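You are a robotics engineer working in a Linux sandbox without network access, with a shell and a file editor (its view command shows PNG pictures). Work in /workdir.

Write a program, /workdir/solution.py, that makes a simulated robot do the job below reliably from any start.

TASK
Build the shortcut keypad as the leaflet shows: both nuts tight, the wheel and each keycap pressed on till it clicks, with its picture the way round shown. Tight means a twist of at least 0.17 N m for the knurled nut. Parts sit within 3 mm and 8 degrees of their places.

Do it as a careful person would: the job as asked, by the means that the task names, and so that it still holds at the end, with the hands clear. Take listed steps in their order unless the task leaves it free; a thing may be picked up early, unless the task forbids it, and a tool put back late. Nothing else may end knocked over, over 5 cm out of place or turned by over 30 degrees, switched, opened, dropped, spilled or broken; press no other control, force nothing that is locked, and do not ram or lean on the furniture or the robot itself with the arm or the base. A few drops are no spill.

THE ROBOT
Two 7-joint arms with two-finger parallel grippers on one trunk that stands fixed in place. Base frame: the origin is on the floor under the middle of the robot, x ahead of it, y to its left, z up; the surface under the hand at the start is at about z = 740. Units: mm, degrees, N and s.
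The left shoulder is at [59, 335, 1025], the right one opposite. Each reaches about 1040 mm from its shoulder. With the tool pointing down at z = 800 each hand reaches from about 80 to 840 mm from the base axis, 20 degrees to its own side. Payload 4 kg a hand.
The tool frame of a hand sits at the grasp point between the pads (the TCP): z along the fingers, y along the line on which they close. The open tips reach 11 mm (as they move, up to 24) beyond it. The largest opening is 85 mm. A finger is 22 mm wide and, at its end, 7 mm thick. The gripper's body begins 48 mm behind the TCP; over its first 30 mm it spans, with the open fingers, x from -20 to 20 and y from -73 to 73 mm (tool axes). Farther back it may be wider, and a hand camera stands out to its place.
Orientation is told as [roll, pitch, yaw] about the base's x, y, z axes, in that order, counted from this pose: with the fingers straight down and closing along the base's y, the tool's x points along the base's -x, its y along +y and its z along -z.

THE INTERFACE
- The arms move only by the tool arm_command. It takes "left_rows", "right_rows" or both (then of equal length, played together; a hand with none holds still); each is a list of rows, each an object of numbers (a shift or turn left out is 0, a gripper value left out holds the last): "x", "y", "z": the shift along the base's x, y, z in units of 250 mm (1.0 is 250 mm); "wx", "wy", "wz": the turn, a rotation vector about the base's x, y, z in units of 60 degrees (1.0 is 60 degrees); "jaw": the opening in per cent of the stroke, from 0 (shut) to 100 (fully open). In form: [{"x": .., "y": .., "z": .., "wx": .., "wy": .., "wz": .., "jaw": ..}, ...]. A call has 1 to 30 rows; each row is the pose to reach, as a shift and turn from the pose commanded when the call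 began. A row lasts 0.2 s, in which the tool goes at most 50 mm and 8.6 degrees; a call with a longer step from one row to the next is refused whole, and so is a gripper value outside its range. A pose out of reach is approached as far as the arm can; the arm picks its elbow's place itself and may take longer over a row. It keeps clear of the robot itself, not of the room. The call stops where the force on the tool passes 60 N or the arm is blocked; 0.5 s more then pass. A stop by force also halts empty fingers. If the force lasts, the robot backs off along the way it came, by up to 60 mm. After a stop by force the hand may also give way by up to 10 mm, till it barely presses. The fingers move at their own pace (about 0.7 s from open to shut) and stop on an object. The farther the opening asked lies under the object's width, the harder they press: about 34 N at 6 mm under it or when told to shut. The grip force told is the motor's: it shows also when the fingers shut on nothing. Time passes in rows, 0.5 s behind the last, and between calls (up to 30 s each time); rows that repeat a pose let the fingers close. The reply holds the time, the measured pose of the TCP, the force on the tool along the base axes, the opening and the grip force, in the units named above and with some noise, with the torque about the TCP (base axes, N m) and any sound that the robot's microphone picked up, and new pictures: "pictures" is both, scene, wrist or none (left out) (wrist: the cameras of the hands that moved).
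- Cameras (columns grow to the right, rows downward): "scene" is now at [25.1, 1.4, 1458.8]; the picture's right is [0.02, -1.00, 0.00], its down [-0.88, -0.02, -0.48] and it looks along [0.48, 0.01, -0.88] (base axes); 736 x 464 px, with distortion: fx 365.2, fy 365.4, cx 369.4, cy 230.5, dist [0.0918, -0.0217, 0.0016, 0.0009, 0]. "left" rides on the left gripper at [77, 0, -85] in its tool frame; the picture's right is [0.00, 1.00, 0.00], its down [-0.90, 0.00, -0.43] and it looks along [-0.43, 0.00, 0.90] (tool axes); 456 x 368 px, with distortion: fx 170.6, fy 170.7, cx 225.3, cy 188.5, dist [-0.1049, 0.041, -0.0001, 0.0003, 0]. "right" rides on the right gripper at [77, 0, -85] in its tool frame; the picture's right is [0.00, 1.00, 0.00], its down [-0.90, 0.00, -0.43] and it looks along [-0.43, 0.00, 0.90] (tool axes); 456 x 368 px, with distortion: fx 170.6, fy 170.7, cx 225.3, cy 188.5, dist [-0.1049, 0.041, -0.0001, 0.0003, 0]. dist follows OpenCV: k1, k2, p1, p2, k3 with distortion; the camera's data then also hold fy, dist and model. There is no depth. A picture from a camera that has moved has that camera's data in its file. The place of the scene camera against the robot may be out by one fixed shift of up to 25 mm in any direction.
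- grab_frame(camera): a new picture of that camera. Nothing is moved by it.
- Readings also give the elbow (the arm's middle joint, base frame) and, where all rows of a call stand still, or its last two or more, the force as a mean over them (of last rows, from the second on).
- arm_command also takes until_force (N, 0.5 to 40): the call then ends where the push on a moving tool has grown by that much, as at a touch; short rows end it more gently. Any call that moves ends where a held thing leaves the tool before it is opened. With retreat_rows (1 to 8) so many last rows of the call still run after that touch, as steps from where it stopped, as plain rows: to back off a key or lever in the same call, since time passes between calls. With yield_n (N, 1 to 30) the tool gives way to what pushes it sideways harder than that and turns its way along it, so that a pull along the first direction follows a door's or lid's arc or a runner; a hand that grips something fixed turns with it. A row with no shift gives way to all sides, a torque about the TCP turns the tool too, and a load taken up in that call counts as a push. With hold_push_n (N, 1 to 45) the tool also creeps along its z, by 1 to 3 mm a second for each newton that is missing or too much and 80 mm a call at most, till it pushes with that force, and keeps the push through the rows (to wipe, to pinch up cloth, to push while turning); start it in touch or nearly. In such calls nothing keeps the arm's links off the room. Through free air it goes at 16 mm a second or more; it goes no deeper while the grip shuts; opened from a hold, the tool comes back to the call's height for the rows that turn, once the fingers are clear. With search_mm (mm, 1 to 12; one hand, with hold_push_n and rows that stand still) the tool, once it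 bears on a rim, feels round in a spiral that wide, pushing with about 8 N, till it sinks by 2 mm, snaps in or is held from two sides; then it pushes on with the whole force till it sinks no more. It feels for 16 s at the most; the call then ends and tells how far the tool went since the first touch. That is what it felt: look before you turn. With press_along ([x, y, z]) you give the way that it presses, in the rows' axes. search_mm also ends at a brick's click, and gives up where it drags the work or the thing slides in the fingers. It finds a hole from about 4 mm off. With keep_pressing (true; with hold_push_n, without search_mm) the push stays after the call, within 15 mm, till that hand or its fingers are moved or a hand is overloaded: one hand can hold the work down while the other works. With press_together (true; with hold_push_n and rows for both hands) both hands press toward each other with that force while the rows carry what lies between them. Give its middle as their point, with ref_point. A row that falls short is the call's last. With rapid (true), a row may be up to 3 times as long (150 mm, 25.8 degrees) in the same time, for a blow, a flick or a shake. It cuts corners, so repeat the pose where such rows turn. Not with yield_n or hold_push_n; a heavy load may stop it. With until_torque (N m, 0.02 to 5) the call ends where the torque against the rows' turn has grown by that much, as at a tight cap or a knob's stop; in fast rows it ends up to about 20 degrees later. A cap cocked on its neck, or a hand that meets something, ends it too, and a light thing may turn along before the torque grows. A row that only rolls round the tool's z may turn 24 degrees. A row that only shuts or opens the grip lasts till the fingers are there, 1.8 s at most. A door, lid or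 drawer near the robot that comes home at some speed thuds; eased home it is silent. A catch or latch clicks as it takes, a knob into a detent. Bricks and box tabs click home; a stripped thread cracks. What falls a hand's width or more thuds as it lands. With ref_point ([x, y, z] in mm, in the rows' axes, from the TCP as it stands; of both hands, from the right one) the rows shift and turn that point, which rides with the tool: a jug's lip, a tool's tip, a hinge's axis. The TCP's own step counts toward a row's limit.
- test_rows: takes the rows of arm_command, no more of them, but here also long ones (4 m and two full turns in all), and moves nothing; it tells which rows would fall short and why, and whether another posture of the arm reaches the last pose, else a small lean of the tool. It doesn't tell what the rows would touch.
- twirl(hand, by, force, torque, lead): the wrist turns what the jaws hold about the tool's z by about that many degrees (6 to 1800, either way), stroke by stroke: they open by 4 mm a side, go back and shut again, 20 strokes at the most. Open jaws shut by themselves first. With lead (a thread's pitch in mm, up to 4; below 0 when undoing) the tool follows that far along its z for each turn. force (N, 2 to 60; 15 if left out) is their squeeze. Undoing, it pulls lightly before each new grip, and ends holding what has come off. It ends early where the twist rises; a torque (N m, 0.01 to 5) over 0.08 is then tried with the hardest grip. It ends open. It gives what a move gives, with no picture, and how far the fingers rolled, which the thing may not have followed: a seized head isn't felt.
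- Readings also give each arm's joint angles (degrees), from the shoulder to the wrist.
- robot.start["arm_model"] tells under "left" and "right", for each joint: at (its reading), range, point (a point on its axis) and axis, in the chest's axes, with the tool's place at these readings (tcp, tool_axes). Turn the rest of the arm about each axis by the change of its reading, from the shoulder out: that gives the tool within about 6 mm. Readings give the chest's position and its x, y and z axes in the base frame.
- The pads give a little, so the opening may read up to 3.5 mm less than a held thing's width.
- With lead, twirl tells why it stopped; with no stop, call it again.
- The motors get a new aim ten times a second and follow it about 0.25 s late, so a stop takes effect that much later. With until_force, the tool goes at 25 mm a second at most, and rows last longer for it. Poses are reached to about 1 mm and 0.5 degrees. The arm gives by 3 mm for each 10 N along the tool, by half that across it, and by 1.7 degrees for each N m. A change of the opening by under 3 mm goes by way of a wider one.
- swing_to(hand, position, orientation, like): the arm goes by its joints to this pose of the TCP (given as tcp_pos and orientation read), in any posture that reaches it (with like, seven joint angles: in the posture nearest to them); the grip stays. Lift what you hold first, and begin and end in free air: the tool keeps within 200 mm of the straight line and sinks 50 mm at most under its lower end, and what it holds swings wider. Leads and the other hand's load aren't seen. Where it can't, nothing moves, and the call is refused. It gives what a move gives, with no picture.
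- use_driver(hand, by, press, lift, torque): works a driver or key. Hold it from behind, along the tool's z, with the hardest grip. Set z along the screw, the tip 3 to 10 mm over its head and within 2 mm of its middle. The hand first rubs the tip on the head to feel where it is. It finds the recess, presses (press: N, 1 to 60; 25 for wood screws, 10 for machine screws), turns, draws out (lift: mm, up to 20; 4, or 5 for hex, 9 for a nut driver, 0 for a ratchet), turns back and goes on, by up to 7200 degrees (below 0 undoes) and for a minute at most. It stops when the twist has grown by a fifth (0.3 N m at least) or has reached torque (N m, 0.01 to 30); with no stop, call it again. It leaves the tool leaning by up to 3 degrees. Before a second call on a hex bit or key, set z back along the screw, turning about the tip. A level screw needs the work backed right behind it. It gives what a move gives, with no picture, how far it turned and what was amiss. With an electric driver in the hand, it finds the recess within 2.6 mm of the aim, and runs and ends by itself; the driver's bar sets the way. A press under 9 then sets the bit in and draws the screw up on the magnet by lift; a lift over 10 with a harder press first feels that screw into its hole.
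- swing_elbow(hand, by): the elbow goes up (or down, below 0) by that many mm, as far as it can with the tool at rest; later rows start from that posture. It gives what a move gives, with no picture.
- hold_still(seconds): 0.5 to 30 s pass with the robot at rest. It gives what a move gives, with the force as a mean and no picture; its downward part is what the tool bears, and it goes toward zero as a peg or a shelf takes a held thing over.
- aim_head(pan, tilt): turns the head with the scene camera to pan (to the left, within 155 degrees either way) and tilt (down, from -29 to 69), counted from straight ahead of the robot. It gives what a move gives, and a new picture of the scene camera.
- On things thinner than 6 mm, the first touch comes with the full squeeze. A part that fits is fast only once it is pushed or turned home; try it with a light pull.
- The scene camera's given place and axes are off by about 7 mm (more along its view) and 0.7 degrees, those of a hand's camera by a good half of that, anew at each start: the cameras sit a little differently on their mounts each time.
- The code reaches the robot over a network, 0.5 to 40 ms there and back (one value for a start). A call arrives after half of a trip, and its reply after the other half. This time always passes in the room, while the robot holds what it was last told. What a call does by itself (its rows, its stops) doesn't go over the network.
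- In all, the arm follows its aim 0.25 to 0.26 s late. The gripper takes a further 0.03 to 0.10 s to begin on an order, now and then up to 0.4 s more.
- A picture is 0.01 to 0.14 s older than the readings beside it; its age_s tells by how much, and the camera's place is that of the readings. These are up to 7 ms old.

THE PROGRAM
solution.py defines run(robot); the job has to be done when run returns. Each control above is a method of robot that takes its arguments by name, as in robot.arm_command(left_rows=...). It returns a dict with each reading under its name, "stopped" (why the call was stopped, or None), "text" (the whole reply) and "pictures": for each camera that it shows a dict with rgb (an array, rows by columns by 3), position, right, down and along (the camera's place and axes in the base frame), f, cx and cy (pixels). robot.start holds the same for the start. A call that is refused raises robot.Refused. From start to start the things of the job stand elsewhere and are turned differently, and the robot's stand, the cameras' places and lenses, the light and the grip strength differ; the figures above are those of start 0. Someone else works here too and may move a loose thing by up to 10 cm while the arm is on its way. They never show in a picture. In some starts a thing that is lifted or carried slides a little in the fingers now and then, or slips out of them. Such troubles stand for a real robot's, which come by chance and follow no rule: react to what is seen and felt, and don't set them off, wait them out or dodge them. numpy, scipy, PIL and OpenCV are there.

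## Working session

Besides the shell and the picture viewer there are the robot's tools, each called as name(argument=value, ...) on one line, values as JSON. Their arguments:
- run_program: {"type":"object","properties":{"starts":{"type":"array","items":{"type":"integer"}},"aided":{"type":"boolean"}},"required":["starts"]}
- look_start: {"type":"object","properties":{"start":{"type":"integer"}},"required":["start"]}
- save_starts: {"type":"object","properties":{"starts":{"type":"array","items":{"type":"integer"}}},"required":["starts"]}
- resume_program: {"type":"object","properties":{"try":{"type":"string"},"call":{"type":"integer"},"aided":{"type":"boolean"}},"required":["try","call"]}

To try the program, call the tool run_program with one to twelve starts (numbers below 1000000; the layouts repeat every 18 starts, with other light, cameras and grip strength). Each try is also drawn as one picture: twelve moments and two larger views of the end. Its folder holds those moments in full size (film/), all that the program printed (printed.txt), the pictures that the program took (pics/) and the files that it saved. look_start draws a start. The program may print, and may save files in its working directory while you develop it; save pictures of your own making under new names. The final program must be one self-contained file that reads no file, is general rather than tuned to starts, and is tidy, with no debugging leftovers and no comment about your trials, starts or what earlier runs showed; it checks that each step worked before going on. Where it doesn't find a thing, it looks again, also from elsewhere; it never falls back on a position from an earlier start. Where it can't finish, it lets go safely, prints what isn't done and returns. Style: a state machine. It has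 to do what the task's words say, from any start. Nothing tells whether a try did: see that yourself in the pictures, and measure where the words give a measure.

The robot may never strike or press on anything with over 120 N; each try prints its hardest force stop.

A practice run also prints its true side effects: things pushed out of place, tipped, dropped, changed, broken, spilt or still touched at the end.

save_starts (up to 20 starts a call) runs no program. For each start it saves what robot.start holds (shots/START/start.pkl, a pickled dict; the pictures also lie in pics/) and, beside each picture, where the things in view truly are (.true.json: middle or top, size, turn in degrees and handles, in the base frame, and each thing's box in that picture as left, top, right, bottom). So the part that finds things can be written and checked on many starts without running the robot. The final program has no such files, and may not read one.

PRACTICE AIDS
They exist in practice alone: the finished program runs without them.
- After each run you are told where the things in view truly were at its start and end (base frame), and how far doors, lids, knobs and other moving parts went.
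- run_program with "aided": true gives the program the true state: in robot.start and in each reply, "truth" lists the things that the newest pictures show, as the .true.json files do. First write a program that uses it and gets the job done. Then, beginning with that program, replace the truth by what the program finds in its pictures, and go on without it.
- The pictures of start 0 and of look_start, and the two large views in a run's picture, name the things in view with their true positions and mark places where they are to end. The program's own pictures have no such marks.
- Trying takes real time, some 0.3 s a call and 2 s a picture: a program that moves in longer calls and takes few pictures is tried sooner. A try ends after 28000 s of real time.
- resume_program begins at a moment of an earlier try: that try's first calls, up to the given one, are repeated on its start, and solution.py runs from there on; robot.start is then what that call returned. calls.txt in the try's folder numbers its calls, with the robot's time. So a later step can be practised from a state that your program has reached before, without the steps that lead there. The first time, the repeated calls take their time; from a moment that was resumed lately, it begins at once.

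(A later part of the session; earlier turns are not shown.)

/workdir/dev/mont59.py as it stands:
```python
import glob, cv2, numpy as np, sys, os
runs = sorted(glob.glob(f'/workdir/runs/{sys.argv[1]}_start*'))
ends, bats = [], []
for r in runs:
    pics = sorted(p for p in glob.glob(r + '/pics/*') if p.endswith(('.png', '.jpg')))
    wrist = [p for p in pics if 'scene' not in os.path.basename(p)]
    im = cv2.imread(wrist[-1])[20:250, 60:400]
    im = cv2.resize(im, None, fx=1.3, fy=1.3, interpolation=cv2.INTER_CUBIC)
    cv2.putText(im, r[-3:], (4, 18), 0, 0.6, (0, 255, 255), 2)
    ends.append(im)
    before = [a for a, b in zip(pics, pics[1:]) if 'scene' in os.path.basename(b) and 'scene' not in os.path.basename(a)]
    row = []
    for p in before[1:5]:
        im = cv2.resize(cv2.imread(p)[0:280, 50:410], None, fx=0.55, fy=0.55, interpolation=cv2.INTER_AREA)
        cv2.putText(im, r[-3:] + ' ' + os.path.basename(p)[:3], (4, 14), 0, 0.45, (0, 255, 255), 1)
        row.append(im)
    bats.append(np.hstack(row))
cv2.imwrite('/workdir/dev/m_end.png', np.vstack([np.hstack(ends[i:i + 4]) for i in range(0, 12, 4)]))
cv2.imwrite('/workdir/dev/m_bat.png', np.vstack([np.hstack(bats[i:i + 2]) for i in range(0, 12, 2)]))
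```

View /workdir/dev/m_186.png

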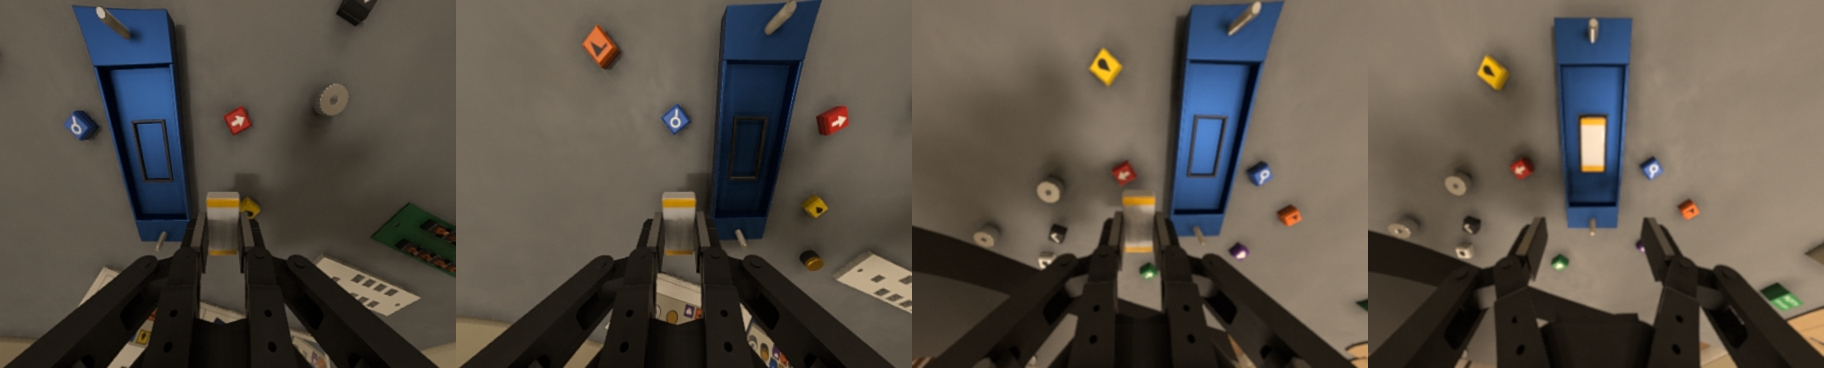

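run_program(starts=[196,197,198,199,200,201,202,203,204,205,206,207])

```text
start 196: the program ran to its end; ended at 1328 s after 791 calls; force stops 0; side effects: none; picture: runs/072_start196/film.png
truly, at the start (base frame, mm): keypad case middle [446.0, 49.0, 761.0], turned -91.0 degrees; flat battery middle [364.0, -10.0, 746.0], turned 52.0 degrees; switch board middle [396.0, 277.0, 751.0], turned -112.0 degrees; key plate middle [567.0, 323.0, 744.0], turned -75.0 degrees; knurled nut middle [262.0, 153.0, 748.0], turned -132.0 degrees; knurled nut middle [255.0, 207.0, 748.0], turned -27.0 degrees; red keycap middle [348.0, -98.0, 746.0], turned -47.0 degrees; green keycap middle [395.0, -78.0, 746.0], turned -176.0 degrees; yellow keycap middle [422.0, -277.0, 746.0], turned -8.0 degrees; blue keycap middle [326.0, -236.0, 746.0], turned -2.0 degrees; white keycap middle [321.0, 55.0, 746.0], turned 26.0 degrees; black keycap middle [509.0, 32.0, 746.0], turned 14.0 degrees; orange keycap middle [560.0, -137.0, 746.0], turned 87.0 degrees; purple keycap middle [271.0, 49.0, 746.0], turned -135.0 degrees; keypad wheel middle [509.0, -152.0, 748.0], turned 164.0 degrees; keypad leaflet middle [742.0, 113.0, 873.0], turned -90.0 degrees
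truly, at the end (base frame, mm): keypad case middle [446.0, 49.0, 761.0], turned -95.0 degrees; switch board middle [446.0, 49.0, 770.0], turned -95.0 degrees; key plate middle [447.0, 49.0, 765.0], turned -95.0 degrees; knurled nut middle [439.0, -34.0, 777.0], turned 157.0 degrees; knurled nut middle [454.0, 132.0, 777.0], turned -158.0 degrees; red keycap middle [468.0, 97.0, 779.0], turned -95.0 degrees; green keycap middle [466.0, 74.0, 779.0], turned -95.0 degrees; yellow keycap middle [464.0, 51.0, 779.0], turned -95.0 degrees; blue keycap middle [462.0, 28.0, 779.0], turned -95.0 degrees; white keycap middle [434.0, 100.0, 779.0], turned -95.0 degrees; black keycap middle [432.0, 77.0, 779.0], turned -95.0 degrees; orange keycap middle [430.0, 54.0, 779.0], turned -95.0 degrees; purple keycap middle [428.0, 31.0, 779.0], turned -96.0 degrees; keypad wheel middle [442.0, 0.0, 779.0], turned 129.0 degrees; putty eraser middle [398.0, -510.0, 749.0], turned -98.0 degrees; pastels middle [498.0, -500.0, 750.0], turned -84.0 degrees
setback: the fingers met something on their way to the plate
the keypad is built

start 197: the program ran to its end; ended at 1406 s after 811 calls; force stops 0; side effects: none; picture: runs/072_start197/film.png
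truly, at the start (base frame, mm): keypad case middle [490.0, -118.0, 761.0], turned -4.0 degrees; flat battery middle [437.0, 103.0, 746.0], turned 38.0 degrees; switch board middle [467.0, 261.0, 751.0], turned -75.0 degrees; key plate middle [657.0, 281.0, 744.0], turned -74.0 degrees; knurled nut middle [377.0, 192.0, 748.0], turned 150.0 degrees; knurled nut middle [652.0, 126.0, 748.0], turned 27.0 degrees; red keycap middle [574.0, -304.0, 746.0], turned -163.0 degrees; green keycap middle [417.0, -190.0, 746.0], turned -176.0 degrees; yellow keycap middle [526.0, 60.0, 746.0], turned 122.0 degrees; blue keycap middle [558.0, -198.0, 746.0], turned 53.0 degrees; white keycap middle [682.0, -275.0, 746.0], turned 35.0 degrees; black keycap middle [707.0, -63.0, 746.0], turned -135.0 degrees; orange keycap middle [480.0, -227.0, 746.0], turned -75.0 degrees; purple keycap middle [421.0, -298.0, 746.0], turned 166.0 degrees; keypad wheel middle [579.0, 86.0, 748.0], turned -29.0 degrees; putty eraser middle [498.0, -560.0, 749.0], turned -98.0 degrees
truly, at the end (base frame, mm): keypad case middle [493.0, -117.0, 761.0], turned -7.0 degrees; switch board middle [492.0, -117.0, 770.0], turned 173.0 degrees; key plate middle [492.0, -117.0, 765.0], turned 173.0 degrees; knurled nut middle [575.0, -127.0, 777.0], turned 16.0 degrees; knurled nut middle [411.0, -107.0, 777.0], turned -104.0 degrees; red keycap middle [540.0, -140.0, 779.0], turned 173.0 degrees; green keycap middle [517.0, -137.0, 779.0], turned 173.0 degrees; yellow keycap middle [494.0, -135.0, 779.0], turned 173.0 degrees; blue keycap middle [471.0, -132.0, 779.0], turned 173.0 degrees; white keycap middle [544.0, -106.0, 779.0], turned 173.0 degrees; black keycap middle [521.0, -104.0, 779.0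], turned 173.0 degrees; orange keycap middle [498.0, -101.0, 779.0], turned 174.0 degrees; purple keycap middle [475.0, -98.0, 779.0], turned 173.0 degrees; keypad wheel middle [444.0, -112.0, 779.0], turned 110.0 degrees; putty eraser middle [498.0, -560.0, 749.0], turned -98.0 degrees; pastels middle [598.0, -550.0, 750.0], turned -84.0 degrees
setback: the part slipped out of the fingers
the keypad is built

start 198: the program ran to its end; ended at 1526 s after 856 calls; force stops 0; side effects: none; picture: runs/072_start198/film.png
truly, at the start (base frame, mm): keypad case middle [500.0, -83.0, 761.0], turned -4.0 degrees; flat battery middle [496.0, 166.0, 746.0], turned 110.0 degrees; switch board middle [566.0, 137.0, 751.0], turned -89.0 degrees; key plate middle [669.0, 203.0, 744.0], turned 92.0 degrees; knurled nut middle [474.0, 60.0, 748.0], turned -157.0 degrees; knurled nut middle [508.0, -169.0, 748.0], turned -50.0 degrees; red keycap middle [606.0, -236.0, 746.0], turned 51.0 degrees; green keycap middle [359.0, -98.0, 746.0], turned -152.0 degrees; yellow keycap middle [351.0, -209.0, 746.0], turned -79.0 degrees; blue keycap middle [651.0, 5.0, 746.0], turned -149.0 degrees; white keycap middle [423.0, 63.0, 746.0], turned 81.0 degrees; black keycap middle [543.0, -9.0, 746.0], turned -55.0 degrees; orange keycap middle [432.0, -239.0, 746.0], turned 169.0 degrees; purple keycap middle [396.0, -298.0, 746.0], turned -163.0 degrees; keypad wheel middle [369.0, 81.0, 748.0], turned 106.0 degrees; putty eraser middle [498.0, -610.0, 749.0], turned -98.0 degrees
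truly, at the end (base frame, mm): keypad case middle [502.0, -81.0, 761.0], turned -6.0 degrees; switch board middle [502.0, -82.0, 770.0], turned 174.0 degrees; key plate middle [502.0, -82.0, 765.0], turned 174.0 degrees; knurled nut middle [585.0, -89.0, 777.0], turned -71.0 degrees; knurled nut middle [419.0, -73.0, 777.0], turned 151.0 degrees; red keycap middle [550.0, -104.0, 779.0], turned 174.0 degrees; green keycap middle [528.0, -101.0, 779.0], turned 174.0 degrees; yellow keycap middle [505.0, -99.0, 779.0], turned 174.0 degrees; blue keycap middle [482.0, -97.0, 779.0], turned 174.0 degrees; white keycap middle [554.0, -70.0, 779.0], turned 174.0 degrees; black keycap middle [531.0, -68.0, 779.0], turned 174.0 degrees; orange keycap middle [508.0, -65.0, 779.0], turned 174.0 degrees; purple keycap middle [485.0, -63.0, 779.0], turned 174.0 degrees; keypad wheel middle [454.0, -77.0, 779.0], turned -110.0 degrees; putty eraser middle [498.0, -610.0, 749.0], turned -98.0 degrees; pastels middle [598.0, -600.0, 750.0], turned -84.0 degrees
setback: the board does not go in
setback: the part slipped out of the fingers
the keypad is built

start 199: the program ran to its end; ended at 1368 s after 809 calls; force stops 0; side effects: none; picture: runs/072_start199/film.png
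truly, at the start (base frame, mm): keypad case middle [455.0, 17.0, 761.0], turned -170.0 degrees; flat battery middle [323.0, 148.0, 746.0], turned 70.0 degrees; switch board middle [394.0, 295.0, 751.0], turned 12.0 degrees; key plate middle [591.0, 214.0, 744.0], turned -98.0 degrees; knurled nut middle [320.0, -156.0, 748.0], turned -18.0 degrees; knurled nut middle [394.0, 171.0, 748.0], turned -19.0 degrees; red keycap middle [442.0, -95.0, 746.0], turned -136.0 degrees; green keycap middle [407.0, -311.0, 746.0], turned 44.0 degrees; yellow keycap middle [479.0, -152.0, 746.0], turned 127.0 degrees; blue keycap middle [438.0, -165.0, 746.0], turned 36.0 degrees; white keycap middle [360.0, -457.0, 746.0], turned -173.0 degrees; black keycap middle [631.0, -425.0, 746.0], turned -111.0 degrees; orange keycap middle [526.0, -128.0, 746.0], turned 45.0 degrees; purple keycap middle [649.0, -129.0, 746.0], turned 51.0 degrees; keypad wheel middle [630.0, -86.0, 748.0], turned 103.0 degrees; keypad leaflet middle [786.0, 86.0, 873.0], turned -93.0 degrees
truly, at the end (base frame, mm): keypad case middle [458.0, 16.0, 761.0], turned -170.0 degrees; switch board middle [457.0, 15.0, 770.0], turned 10.0 degrees; key plate middle [457.0, 15.0, 765.0], turned 10.0 degrees; knurled nut middle [539.0, 30.0, 777.0], turned -27.0 degrees; knurled nut middle [376.0, 1.0, 777.0], turned -73.0 degrees; red keycap middle [405.0, 23.0, 779.0], turned 10.0 degrees; green keycap middle [427.0, 27.0, 779.0], turned 10.0 degrees; yellow keycap middle [450.0, 31.0, 779.0], turned 10.0 degrees; blue keycap middle [473.0, 35.0, 779.0], turned 10.0 degrees; white keycap middle [411.0, -10.0, 779.0], turned 10.0 degrees; black keycap middle [433.0, -6.0, 779.0], turned 10.0 degrees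; orange keycap middle [456.0, -2.0, 779.0], turned 10.0 degrees; purple keycap middle [479.0, 2.0, 779.0], turned 10.0 degrees; keypad wheel middle [505.0, 24.0, 779.0], turned 113.0 degrees; putty eraser middle [448.0, -610.0, 749.0], turned -98.0 degrees; lid middle [700.0, 570.0, 908.0], turned -95.0 degrees
setback: the part slipped out of the fingers
the keypad is built

start 200: the program ran to its end; ended at 1287 s after 776 calls; force stops 0; side effects: none; picture: runs/072_start200/film.png
truly, at the start (base frame, mm): keypad case middle [448.0, 80.0, 761.0], turned -90.0 degrees; flat battery middle [286.0, 194.0, 746.0], turned 107.0 degrees; switch board middle [371.0, 340.0, 751.0], turned -90.0 degrees; key plate middle [538.0, 294.0, 744.0], turned -88.0 degrees; knurled nut middle [354.0, 3.0, 748.0], turned -178.0 degrees; knurled nut middle [531.0, 24.0, 748.0], turned -143.0 degrees; red keycap middle [588.0, -76.0, 746.0], turned 123.0 degrees; green keycap middle [394.0, -54.0, 746.0], turned 5.0 degrees; yellow keycap middle [541.0, -96.0, 746.0], turned -155.0 degrees; blue keycap middle [323.0, -210.0, 746.0], turned -162.0 degrees; white keycap middle [430.0, -113.0, 746.0], turned 143.0 degrees; black keycap middle [345.0, -82.0, 746.0], turned -56.0 degrees; orange keycap middle [355.0, -254.0, 746.0], turned -130.0 degrees; purple keycap middle [575.0, 17.0, 746.0], turned 51.0 degrees; keypad wheel middle [433.0, -53.0, 748.0], turned -177.0 degrees; keypad leaflet middle [717.0, 127.0, 873.0], turned -89.0 degrees
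truly, at the end (base frame, mm): keypad case middle [450.0, 79.0, 761.0], turned -91.0 degrees; switch board middle [450.0, 79.0, 770.0], turned -91.0 degrees; key plate middle [450.0, 79.0, 765.0], turned -91.0 degrees; knurled nut middle [451.0, 162.0, 777.0], turned 120.0 degrees; knurled nut middle [449.0, -4.0, 777.0], turned 153.0 degrees; red keycap middle [467.0, 128.0, 779.0], turned -90.0 degrees; green keycap middle [467.0, 105.0, 779.0], turned -91.0 degrees; yellow keycap middle [467.0, 82.0, 779.0], turned -91.0 degrees; blue keycap middle [467.0, 59.0, 779.0], turned -91.0 degrees; white keycap middle [433.0, 129.0, 779.0], turned -90.0 degrees; black keycap middle [433.0, 106.0, 779.0], turned -91.0 degrees; orange keycap middle [433.0, 83.0, 779.0], turned -90.0 degrees; purple keycap middle [433.0, 60.0, 779.0], turned -91.0 degrees; keypad wheel middle [449.0, 30.0, 779.0], turned -177.0 degrees; putty eraser middle [398.0, -510.0, 749.0], turned -98.0 degrees; pastels middle [498.0, -500.0, 750.0], turned -84.0 degrees
the keypad is built

start 201: the program ran to its end; ended at 1592 s after 912 calls; force stops 0; side effects: none; picture: runs/072_start201/film.png
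truly, at the start (base frame, mm): keypad case middle [265.0, -28.0, 761.0], turned 96.0 degrees; flat battery middle [436.0, 107.0, 746.0], turned -67.0 degrees; switch board middle [355.0, 277.0, 751.0], turned 137.0 degrees; key plate middle [556.0, 277.0, 744.0], turned -84.0 degrees; knurled nut middle [494.0, 132.0, 748.0], turned 60.0 degrees; knurled nut middle [443.0, -57.0, 748.0], turned 17.0 degrees; red keycap middle [353.0, -17.0, 746.0], turned -15.0 degrees; green keycap middle [278.0, -254.0, 746.0], turned -172.0 degrees; yellow keycap middle [362.0, -156.0, 746.0], turned -75.0 degrees; blue keycap middle [398.0, 12.0, 746.0], turned -127.0 degrees; white keycap middle [544.0, -93.0, 746.0], turned -91.0 degrees; black keycap middle [414.0, -305.0, 746.0], turned -24.0 degrees; orange keycap middle [485.0, -97.0, 746.0], turned -119.0 degrees; purple keycap middle [577.0, 90.0, 746.0], turned 63.0 degrees; keypad wheel middle [507.0, -34.0, 748.0], turned -13.0 degrees; keypad leaflet middle [749.0, 3.0, 873.0], turned -81.0 degrees
truly, at the end (base frame, mm): keypad case middle [269.0, -31.0, 761.0], turned 96.0 degrees; switch board middle [269.0, -31.0, 770.0], turned 96.0 degrees; key plate middle [270.0, -32.0, 765.0], turned 96.0 degrees; knurled nut middle [260.0, 51.0, 777.0], turned 84.0 degrees; knurled nut middle [278.0, -114.0, 777.0], turned 54.0 degrees; red keycap middle [258.0, -83.0, 779.0], turned 96.0 degrees; green keycap middle [255.0, -60.0, 779.0], turned 96.0 degrees; yellow keycap middle [253.0, -37.0, 779.0], turned 95.0 degrees; blue keycap middle [250.0, -14.0, 779.0], turned 97.0 degrees; white keycap middle [291.0, -79.0, 779.0], turned 97.0 degrees; black keycap middle [289.0, -56.0, 779.0], turned 96.0 degrees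; orange keycap middle [286.0, -33.0, 779.0], turned 97.0 degrees; purple keycap middle [284.0, -10.0, 779.0], turned 96.0 degrees; keypad wheel middle [264.0, 18.0, 779.0], turned 21.0 degrees; putty eraser middle [398.0, -560.0, 749.0], turned -98.0 degrees; pastels middle [498.0, -550.0, 750.0], turned -84.0 degrees
setback: the part slipped out of the fingers
setback: the part slipped out of the fingers
setback: the fingers met something on their way to the wheel
the keypad is built

start 202: the program ran to its end; ended at 1472 s after 864 calls; force stops 0; side effects: none; picture: runs/072_start202/film.png
truly, at the start (base frame, mm): keypad case middle [508.0, -63.0, 761.0], turned 153.0 degrees; flat battery middle [338.0, -31.0, 746.0], turned 50.0 degrees; switch board middle [289.0, 129.0, 751.0], turned 89.0 degrees; key plate middle [459.0, 164.0, 744.0], turned -84.0 degrees; knurled nut middle [263.0, 283.0, 748.0], turned 54.0 degrees; knurled nut middle [359.0, 166.0, 748.0], turned 55.0 degrees; red keycap middle [506.0, -273.0, 746.0], turned 99.0 degrees; green keycap middle [444.0, -220.0, 746.0], turned -142.0 degrees; yellow keycap middle [381.0, 58.0, 746.0], turned 81.0 degrees; blue keycap middle [318.0, -265.0, 746.0], turned 115.0 degrees; white keycap middle [580.0, -240.0, 746.0], turned 82.0 degrees; black keycap middle [510.0, -370.0, 746.0], turned 120.0 degrees; orange keycap middle [558.0, 36.0, 746.0], turned -139.0 degrees; purple keycap middle [543.0, -411.0, 746.0], turned -51.0 degrees; keypad wheel middle [366.0, -135.0, 748.0], turned 85.0 degrees; keypad leaflet middle [758.0, -76.0, 873.0], turned -89.0 degrees
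truly, at the end (base frame, mm): keypad case middle [513.0, -58.0, 761.0], turned 146.0 degrees; switch board middle [513.0, -59.0, 770.0], turned 146.0 degrees; key plate middle [513.0, -59.0, 765.0], turned 146.0 degrees; knurled nut middle [444.0, -12.0, 777.0], turned 151.0 degrees; knurled nut middle [581.0, -105.0, 777.0], turned 148.0 degrees; red keycap middle [544.0, -101.0, 779.0], turned 146.0 degrees; green keycap middle [525.0, -88.0, 779.0], turned 145.0 degrees; yellow keycap middle [506.0, -75.0, 779.0], turned 145.0 degrees; blue keycap middle [487.0, -62.0, 779.0], turned 146.0 degrees; white keycap middle [564.0, -73.0, 779.0], turned 145.0 degrees; black keycap middle [545.0, -60.0, 779.0], turned 145.0 degrees; orange keycap middle [526.0, -47.0, 779.0], turned 145.0 degrees; purple keycap middle [507.0, -34.0, 779.0], turned 146.0 degrees; keypad wheel middle [472.0, -31.0, 779.0], turned 79.0 degrees; lid middle [650.0, 570.0, 908.0], turned -95.0 degrees; putty eraser middle [398.0, -610.0, 749.0], turned -98.0 degrees
setback: the part slipped out of the fingers
the keypad is built

start 203: the program ran to its end; ended at 1391 s after 790 calls; force stops 0; side effects: none; picture: runs/072_start203/film.png
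truly, at the start (base frame, mm): keypad case middle [534.0, -7.0, 761.0], turned 95.0 degrees; flat battery middle [371.0, 92.0, 746.0], turned -134.0 degrees; switch board middle [429.0, 254.0, 751.0], turned -166.0 degrees; key plate middle [627.0, 251.0, 744.0], turned 68.0 degrees; knurled nut middle [340.0, 163.0, 748.0], turned 120.0 degrees; knurled nut middle [523.0, 142.0, 748.0], turned 131.0 degrees; red keycap middle [550.0, -221.0, 746.0], turned -173.0 degrees; green keycap middle [662.0, -402.0, 746.0], turned 79.0 degrees; yellow keycap middle [687.0, -54.0, 746.0], turned -125.0 degrees; blue keycap middle [517.0, -266.0, 746.0], turned -8.0 degrees; white keycap middle [447.0, 5.0, 746.0], turned 153.0 degrees; black keycap middle [591.0, -211.0, 746.0], turned 106.0 degrees; orange keycap middle [634.0, -14.0, 746.0], turned -69.0 degrees; purple keycap middle [467.0, -81.0, 746.0], turned -121.0 degrees; keypad wheel middle [541.0, -164.0, 748.0], turned 86.0 degrees; keypad leaflet middle [827.0, 31.0, 873.0], turned -87.0 degrees
truly, at the end (base frame, mm): keypad case middle [536.0, -9.0, 761.0], turned 93.0 degrees; switch board middle [536.0, -9.0, 770.0], turned -87.0 degrees; key plate middle [536.0, -10.0, 765.0], turned -87.0 degrees; knurled nut middle [531.0, 74.0, 777.0], turned 62.0 degrees; knurled nut middle [541.0, -92.0, 777.0], turned 0.0 degrees; red keycap middle [550.0, 42.0, 779.0], turned -87.0 degrees; green keycap middle [552.0, 19.0, 779.0], turned -87.0 degrees; yellow keycap middle [553.0, -4.0, 779.0], turned -87.0 degrees; blue keycap middle [554.0, -27.0, 779.0], turned -87.0 degrees; white keycap middle [516.0, 40.0, 779.0], turned -86.0 degrees; black keycap middle [518.0, 17.0, 779.0], turned -87.0 degrees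; orange keycap middle [519.0, -6.0, 779.0], turned -87.0 degrees; purple keycap middle [520.0, -29.0, 779.0], turned -87.0 degrees; keypad wheel middle [539.0, -58.0, 779.0], turned 59.0 degrees; putty eraser middle [498.0, -610.0, 749.0], turned -98.0 degrees; pastels middle [598.0, -600.0, 750.0], turned -84.0 degrees
the keypad is built

start 204: the program ran to its end; ended at 1470 s after 836 calls; force stops 0; side effects: none; picture: runs/072_start204/film.png
truly, at the start (base frame, mm): keypad case middle [632.0, -215.0, 761.0], turned -108.0 degrees; flat battery middle [510.0, 116.0, 746.0], turned 137.0 degrees; switch board middle [438.0, 311.0, 751.0], turned 93.0 degrees; key plate middle [547.0, 276.0, 744.0], turned -87.0 degrees; knurled nut middle [390.0, 56.0, 748.0], turned 148.0 degrees; knurled nut middle [288.0, 105.0, 748.0], turned 179.0 degrees; red keycap middle [442.0, 0.0, 746.0], turned -31.0 degrees; green keycap middle [335.0, -97.0, 746.0], turned -19.0 degrees; yellow keycap middle [512.0, 55.0, 746.0], turned 170.0 degrees; blue keycap middle [512.0, -120.0, 746.0], turned -112.0 degrees; white keycap middle [283.0, 29.0, 746.0], turned 116.0 degrees; black keycap middle [334.0, 31.0, 746.0], turned -173.0 degrees; orange keycap middle [495.0, -193.0, 746.0], turned -111.0 degrees; purple keycap middle [423.0, -183.0, 746.0], turned -2.0 degrees; keypad wheel middle [571.0, 116.0, 748.0], turned -167.0 degrees; keypad leaflet middle [785.0, 146.0, 873.0], turned -90.0 degrees
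truly, at the end (base frame, mm): keypad case middle [469.0, -69.0, 761.0], turned -151.0 degrees; switch board middle [469.0, -69.0, 770.0], turned 29.0 degrees; key plate middle [469.0, -69.0, 765.0], turned 29.0 degrees; knurled nut middle [397.0, -109.0, 777.0], turned 118.0 degrees; knurled nut middle [542.0, -28.0, 777.0], turned 149.0 degrees; red keycap middle [417.0, -78.0, 779.0], turned 29.0 degrees; green keycap middle [437.0, -67.0, 779.0], turned 29.0 degrees; yellow keycap middle [457.0, -56.0, 779.0], turned 29.0 degrees; blue keycap middle [477.0, -45.0, 779.0], turned 29.0 degrees; white keycap middle [434.0, -108.0, 779.0], turned 29.0 degrees; black keycap middle [454.0, -97.0, 779.0], turned 29.0 degrees; orange keycap middle [474.0, -86.0, 779.0], turned 29.0 degrees; purple keycap middle [494.0, -74.0, 779.0], turned 30.0 degrees; keypad wheel middle [512.0, -45.0, 779.0], turned 162.0 degrees; putty eraser middle [448.0, -460.0, 749.0], turned -98.0 degrees; pastels middle [548.0, -450.0, 750.0], turned -84.0 degrees
setback: the fingers did not close on the white keycap
the keypad is built

start 205: the program ran to its end; ended at 1437 s after 822 calls; force stops 0; side effects: none; picture: runs/072_start205/film.png
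truly, at the start (base frame, mm): keypad case middle [582.0, 70.0, 761.0], turned -162.0 degrees; flat battery middle [411.0, 235.0, 746.0], turned -30.0 degrees; switch board middle [511.0, 258.0, 751.0], turned -79.0 degrees; key plate middle [628.0, 315.0, 744.0], turned -91.0 degrees; knurled nut middle [613.0, 178.0, 748.0], turned -135.0 degrees; knurled nut middle [369.0, 109.0, 748.0], turned 65.0 degrees; red keycap middle [677.0, -47.0, 746.0], turned 116.0 degrees; green keycap middle [494.0, -80.0, 746.0], turned -94.0 degrees; yellow keycap middle [370.0, 173.0, 746.0], turned -116.0 degrees; blue keycap middle [432.0, 82.0, 746.0], turned 3.0 degrees; white keycap middle [634.0, -350.0, 746.0], turned -44.0 degrees; black keycap middle [400.0, -96.0, 746.0], turned 149.0 degrees; orange keycap middle [550.0, -367.0, 746.0], turned 9.0 degrees; purple keycap middle [628.0, -268.0, 746.0], turned 157.0 degrees; keypad wheel middle [418.0, 19.0, 748.0], turned 33.0 degrees
truly, at the end (base frame, mm): keypad case middle [583.0, 76.0, 761.0], turned -166.0 degrees; key plate middle [583.0, 76.0, 765.0], turned -166.0 degrees; knurled nut middle [502.0, 56.0, 777.0], turned 106.0 degrees; knurled nut middle [663.0, 96.0, 777.0], turned 175.0 degrees; red keycap middle [636.0, 71.0, 779.0], turned -166.0 degrees; green keycap middle [613.0, 66.0, 779.0], turned -166.0 degrees; yellow keycap middle [591.0, 61.0, 779.0], turned -166.0 degrees; blue keycap middle [569.0, 55.0, 779.0], turned -166.0 degrees; white keycap middle [628.0, 104.0, 779.0], turned -166.0 degrees; black keycap middle [605.0, 99.0, 779.0], turned -167.0 degrees; orange keycap middle [583.0, 94.0, 779.0], turned -167.0 degrees; purple keycap middle [561.0, 88.0, 779.0], turned -166.0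 degrees; keypad wheel middle [535.0, 64.0, 779.0], turned -163.0 degrees; putty eraser middle [498.0, -510.0, 749.0], turned -98.0 degrees; pastels middle [598.0, -500.0, 750.0], turned -84.0 degrees; lid middle [750.0, 670.0, 908.0], turned -95.0 degrees
setback: the part slipped out of the fingers
the keypad is built

start 206: the program ran to its end; ended at 1726 s after 1007 calls; force stops 0; side effects: none; picture: runs/072_start206/film.png
truly, at the start (base frame, mm): keypad case middle [429.0, 71.0, 761.0], turned 6.0 degrees; flat battery middle [411.0, 230.0, 746.0], turned -6.0 degrees; switch board middle [507.0, 340.0, 751.0], turned 88.0 degrees; key plate middle [604.0, 214.0, 744.0], turned 92.0 degrees; knurled nut middle [351.0, 410.0, 748.0], turned -113.0 degrees; knurled nut middle [384.0, -79.0, 748.0], turned -139.0 degrees; red keycap middle [579.0, -63.0, 746.0], turned -36.0 degrees; green keycap middle [413.0, -1.0, 746.0], turned -154.0 degrees; yellow keycap middle [584.0, -204.0, 746.0], turned -135.0 degrees; blue keycap middle [544.0, 146.0, 746.0], turned -168.0 degrees; white keycap middle [474.0, 150.0, 746.0], turned -136.0 degrees; black keycap middle [485.0, -94.0, 746.0], turned 0.0 degrees; orange keycap middle [522.0, -187.0, 746.0], turned 17.0 degrees; purple keycap middle [636.0, -124.0, 746.0], turned -76.0 degrees; keypad wheel middle [360.0, -195.0, 748.0], turned -71.0 degrees; lid middle [700.0, 670.0, 908.0], turned -95.0 degrees
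truly, at the end (base frame, mm): keypad case middle [429.0, 73.0, 761.0], turned 4.0 degrees; switch board middle [428.0, 73.0, 770.0], turned 4.0 degrees; key plate middle [428.0, 74.0, 765.0], turned 4.0 degrees; knurled nut middle [346.0, 67.0, 777.0], turned 129.0 degrees; knurled nut middle [511.0, 80.0, 777.0], turned 10.0 degrees; red keycap middle [377.0, 86.0, 779.0], turned 4.0 degrees; green keycap middle [400.0, 88.0, 779.0], turned 4.0 degrees; yellow keycap middle [423.0, 90.0, 779.0], turned 4.0 degrees; blue keycap middle [446.0, 92.0, 779.0], turned 4.0 degrees; white keycap middle [380.0, 52.0, 779.0], turned 4.0 degrees; black keycap middle [403.0, 54.0, 779.0], turned 5.0 degrees; orange keycap middle [426.0, 56.0, 779.0], turned 4.0 degrees; purple keycap middle [449.0, 58.0, 779.0], turned 4.0 degrees; keypad wheel middle [477.0, 77.0, 779.0], turned -37.0 degrees; putty eraser middle [448.0, -510.0, 749.0], turned -98.0 degrees; pastels middle [548.0, -500.0, 750.0], turned -84.0 degrees
setback: the fingers met something on their way to the plate
setback: the part slipped out of the fingers
setback: the part slipped out of the fingers
setback: the part slipped out of the fingers
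setback: the part slipped out of the fingers
the keypad is built

start 207: the program ran to its end; ended at 1426 s after 815 calls; force stops 0; side effects: none; picture: runs/072_start207/film.png
truly, at the start (base frame, mm): keypad case middle [486.0, 80.0, 761.0], turned 46.0 degrees; flat battery middle [271.0, 112.0, 746.0], turned 85.0 degrees; switch board middle [412.0, 285.0, 751.0], turned -99.0 degrees; key plate middle [562.0, 312.0, 744.0], turned -89.0 degrees; knurled nut middle [708.0, 309.0, 748.0], turned 5.0 degrees; knurled nut middle [326.0, 292.0, 748.0], turned -117.0 degrees; red keycap middle [429.0, -79.0, 746.0], turned 70.0 degrees; green keycap middle [497.0, -44.0, 746.0], turned 60.0 degrees; yellow keycap middle [359.0, -140.0, 746.0], turned -159.0 degrees; blue keycap middle [383.0, -84.0, 746.0], turned -108.0 degrees; white keycap middle [641.0, -210.0, 746.0], turned 126.0 degrees; black keycap middle [303.0, -97.0, 746.0], turned -83.0 degrees; orange keycap middle [350.0, -270.0, 746.0], turned 11.0 degrees; purple keycap middle [505.0, -117.0, 746.0], turned -180.0 degrees; keypad wheel middle [451.0, -249.0, 748.0], turned 29.0 degrees; keypad leaflet middle [735.0, 42.0, 873.0], turned -82.0 degrees
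truly, at the end (base frame, mm): keypad case middle [486.0, 78.0, 761.0], turned 46.0 degrees; switch board middle [487.0, 78.0, 770.0], turned -134.0 degrees; key plate middle [487.0, 78.0, 765.0], turned -134.0 degrees; knurled nut middle [429.0, 18.0, 777.0], turned 75.0 degrees; knurled nut middle [544.0, 137.0, 777.0], turned 178.0 degrees; red keycap middle [534.0, 102.0, 779.0], turned -134.0 degrees; green keycap middle [518.0, 86.0, 779.0], turned -134.0 degrees; yellow keycap middle [502.0, 69.0, 779.0], turned -134.0 degrees; blue keycap middle [486.0, 53.0, 779.0], turned -134.0 degrees; white keycap middle [510.0, 126.0, 779.0], turned -135.0 degrees; black keycap middle [494.0, 109.0, 779.0], turned -134.0 degrees; orange keycap middle [478.0, 93.0, 779.0], turned -134.0 degrees; purple keycap middle [462.0, 76.0, 779.0], turned -135.0 degrees; keypad wheel middle [453.0, 43.0, 779.0], turned -45.0 degrees; putty eraser middle [398.0, -510.0, 749.0], turned -98.0 degrees; pastels middle [498.0, -500.0, 750.0], turned -84.0 degrees
the keypad is built
```

```bash
cd /workdir; sed -n 1,60p solution.py; echo ......; grep -n '#' solution.py | sed -n 1,200p | cut -c1-150; python3 -m pyflakes solution.py 2>&1 | head
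```

```text
"""Builds the shortcut keypad of the leaflet: battery, board, plate, two nuts, eight caps, wheel.

Lengths are in mm and angles in degrees. Poses are 4 x 4 matrices in the base frame, with
heights counted from the table top. A part's frame lies in the middle of its underside. The
keypad's x axis points to the wheel. A hand's frame lies at the TCP with z up and y along the
closing line; its camera rides on the -x side.
"""
import re
from collections import namedtuple
from contextlib import suppress
from dataclasses import dataclass, field, replace
from itertools import permutations, product

import cv2
import numpy as np
from numpy.linalg import inv, norm
from scipy.ndimage import (binary_opening, distance_transform_edt, gaussian_filter,
                           gaussian_filter1d, label, maximum_filter)
from scipy.optimize import least_squares
from scipy.spatial import cKDTree
from scipy.spatial.transform import Rotation

TABLE = 740.0


class Setback(Exception):
    """A step did not work out; the text says what was seen or felt."""


# ---------------------------------------------------------------- geometry

def frame(x=0.0, y=0.0, z=0.0, yaw=0.0, pitch=0.0, roll=0.0):
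    pose = np.eye(4)
    pose[:3, :3] = Rotation.from_euler("xyz", [roll, pitch, yaw], degrees=True).as_matrix()
    pose[:3, 3] = x, y, z
    return pose


def moved(pose, points):
    return np.asarray(points, float) @ pose[:3, :3].T + pose[:3, 3]


def heading(pose):
    return np.degrees(np.arctan2(pose[1, 0], pose[0, 0]))


def level(pose, z):
    """The pose set upright at height z."""
    return frame(pose[0, 3], pose[1, 3], z, heading(pose))


def tilt(pose):
    return norm(turn_between(pose, level(pose, 0)))


def lies_flat(pose):
    return abs(pose[2, 3]) < 3 and tilt(pose) < 3


def apart(a, b):
......
30:# ---------------------------------------------------------------- geometry
113:# ---------------------------------------------------------------- the parts
165:    size: tuple             # length, width, height
166:    period: float           # the turn after which it looks the same; 0 if it is round
167:    face: tuple             # half length, half width and height of the patch with its pattern
168:    pattern: list           # (shade, shape), painted in this order on shade 0
169:    contrast: tuple         # the weights of red, green and blue that bring the pattern out
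170:    grip: tuple             # where along x it is held, its width there, height of the fingertips
171:    shifts: tuple = ()      # how far along x from there it can also be held
172:    entry: float = 0.0      # height of its underside where it first meets the keypad
173:    seat: float = 0.0       # height of its underside when it is home
174:    tint: tuple = None      # its lightness, redness and yellowness against the table
175:    least: float = 0.4      # the least quality of a fit that counts as a find
248:# The leaflet leans back on its stand; its frame lies in the middle of its foot.
263:# In the order of KEYS: back, forward, drop, magnifier; house, tick, flag, heart.
314:# The leaflet's steps: each part with its place on the keypad.
331:    if len(caps) > 5:       # they hide so much of the plate that their colours are the better mark
340:# ---------------------------------------------------------------- seeing
492:        # Rims that run side by side in the picture cannot be told apart and count for less.
596:            meant = part is NUT and bool(kind.rims) and apart(pose, around) < 30    # of the two
600:            distinct = quality > 0.82 or kind.coloured      # the keypad has grey squares too
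638:# ---------------------------------------------------------------- the table from above
640:FIELD = frame(480, -20)         # the middle of what is searched, and its half length and width
727:# ---------------------------------------------------------------- the arms
730:TRAVEL = 92.0       # TCP height at which fingers and load clear the finished keypad
731:GIVE = 0.5          # mm by which the arm yields to each N along the tool
732:POSTURE = [0, 20, 0, 85, 0, 75, 120]    # joint angles with the elbow up and no joint near its end
772:        self.clicked = False        # a part was heard to go home, and not to come off again
773:        self.stuck = False          # the arm has not got to where it was sent
917:# ---------------------------------------------------------------- planning
919:SLACK = 9.0         # how much wider than a part the fingers open
920:NARROW = 4.0        # the least room that a hand needs beside anything tall
921:DETOUR = 6.0        # the strain at which it is better to set a part aside and take it anew
922:LOW = 28.0          # the height at which a load clears the loose parts,
923:HIGH = 53.0         # and at which it clears the keypad
924:STOOPS = (15, 30)   # the leans of a hand that takes a part at the edge of its reach
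925:TIP = (-30, 50)     # the leans with which it takes a toppled part and puts it down again
927:# A hand's yaw and pitch against a part, and how far from the usual place it takes hold.
954:    overhead = kind.toppled and not kind.rims       # an outline is seen best from straight above
978:            beside = [block(500, y, 1200, 400, -100, 200)       # furniture may flank the table
1159:# ---------------------------------------------------------------- the state machine
1161:PATIENCE = 400      # states that one step may take; a setback counts for twenty
1163:# The N m that are put on a nut in turn, as far as the fingers hold; more would drag the case round.
1175:        self.head_shift = np.eye(4)     # corrects the place told for the head camera
1176:        self.landmark = None            # a part that a hand has just measured, for that correction
1177:        self.fitted = []                # the steps that are finished
1178:        self.step = STEPS[0]            # the one in hand
1180:        self.model = keypad_after([])   # the keypad as it looks now
1181:        self.keypad = None              # and its pose
1182:        self.kind = None                # the part being handled
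1183:        self.leads = []                 # places to look for it
1184:        self.pose = None                # where it lies
1185:        self.home = None                # where it last lay flat on the table
1186:        self.mishap = None              # where the hand was when it last lost or missed the part
1187:        self.familiar = []              # the spots that were on the table before that
1188:        self.tried = []                 # the grasps and lookouts of this step
1189:        self.duds = []                  # where the part was seen but was not to be had
1190:        self.looks = 0                  # how often in a row the hand has aimed at it
1191:        self.grip = Grip(0)             # how the hand takes it
1192:        self.held = None                # its pose in the hand
1193:        self.yaw = 0                    # its yaw on the keypad
1194:        self.misses = 0                 # how often it did not go in
1195:        self.on_stud = False            # whether a nut may be on its stud
1196:        self.rolled = 0.0               # how far a nut has been run down
1210:    # ---- helpers
1254:            spare = 0 if kind.blocks else 6     # hides the small parts that are on the keypad
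1334:    # ---- states: finding
1431:            self.kind, self.pose = kind, before     # a faint outline may show from one side only
1438:    # ---- states: handling
1455:        # The fingers centre and square the part, but leave it where it is along them.
1662:    # ---- states: checking and ending
1685:            self.home = None        # a way back that fails is not taken twice
1693:        if self.mishap is None:     # turned, so that a toppled part is next tried crosswise
python3.13: No module named pyflakes
```

```bash
cd /workdir; python3 dev/mont59.py 072; cmp solution.py runs/072_start196/solution.py && echo same; ls runs/072_start206/pics | grep -v json | tr '\n' ' ' | sed 's/.png//g'; cat > dev/m206.py <<'E'
import glob, cv2, numpy as np, os, sys
r = sys.argv[1]
pics = sorted((p for p in glob.glob(r + '/pics/*.png')), key=lambda p: int(os.path.basename(p).split('_')[0]))
sel = [p for p in pics if 'scene' not in os.path.basename(p)][int(sys.argv[2]):int(sys.argv[3])]
ims = []
for p in sel:
    im = cv2.resize(cv2.imread(p)[0:300, 50:410], None, fx=0.5, fy=0.5, interpolation=cv2.INTER_AREA)
    cv2.putText(im, os.path.basename(p)[:5], (4, 14), 0, 0.45, (0, 255, 255), 1); ims.append(im)
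while len(ims) % 10: ims.append(ims[0] * 0)
cv2.imwrite('/workdir/dev/m_one.png', np.vstack([np.hstack(ims[i:i + 10]) for i in range(0, len(ims), 10)]))
E
python3 dev/m206.py runs/072_start206 8 98
```

```text
same
000_left 000_right 000_scene 004_scene 008_left 013_left 018_left 023_left 027_scene 028_scene 032_left 044_left 050_left 062_left 065_scene 069_left 080_left 093_left 095_scene 098_left 1001_scene 1004_right 1007_right 1016_right 1027_right 1029_scene 1032_right 1035_right 1044_right 1055_right 107_scene 110_left 121_left 135_left 137_scene 140_left 143_left 153_left 348_left 350_scene 353_left 357_right 361_right 365_right 370_right 373_scene 374_scene 377_left 381_right 385_right 388_right 398_right 586_right 588_scene 591_right 594_right 603_right 614_right 616_scene 619_right 622_right 632_right 643_right 645_scene 648_right 653_left 656_left 666_left 677_left 680_scene 683_right 687_right 696_right 708_right 710_scene 713_right 716_right 726_right 737_right 739_scene 742_right 746_right 758_scene 761_right 764_right 767_right 776_right 787_right 793_scene 796_left 801_right 817_scene 820_right 823_right 836_scene 839_right 842_right 858_scene 861_right 864_right 877_scene 880_right 883_right 898_scene 901_right 905_left 918_scene 921_right 924_right 927_right 943_scene 946_right 949_right 958_right 970_right 972_scene 975_left 978_left 988_left 999_left 
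```

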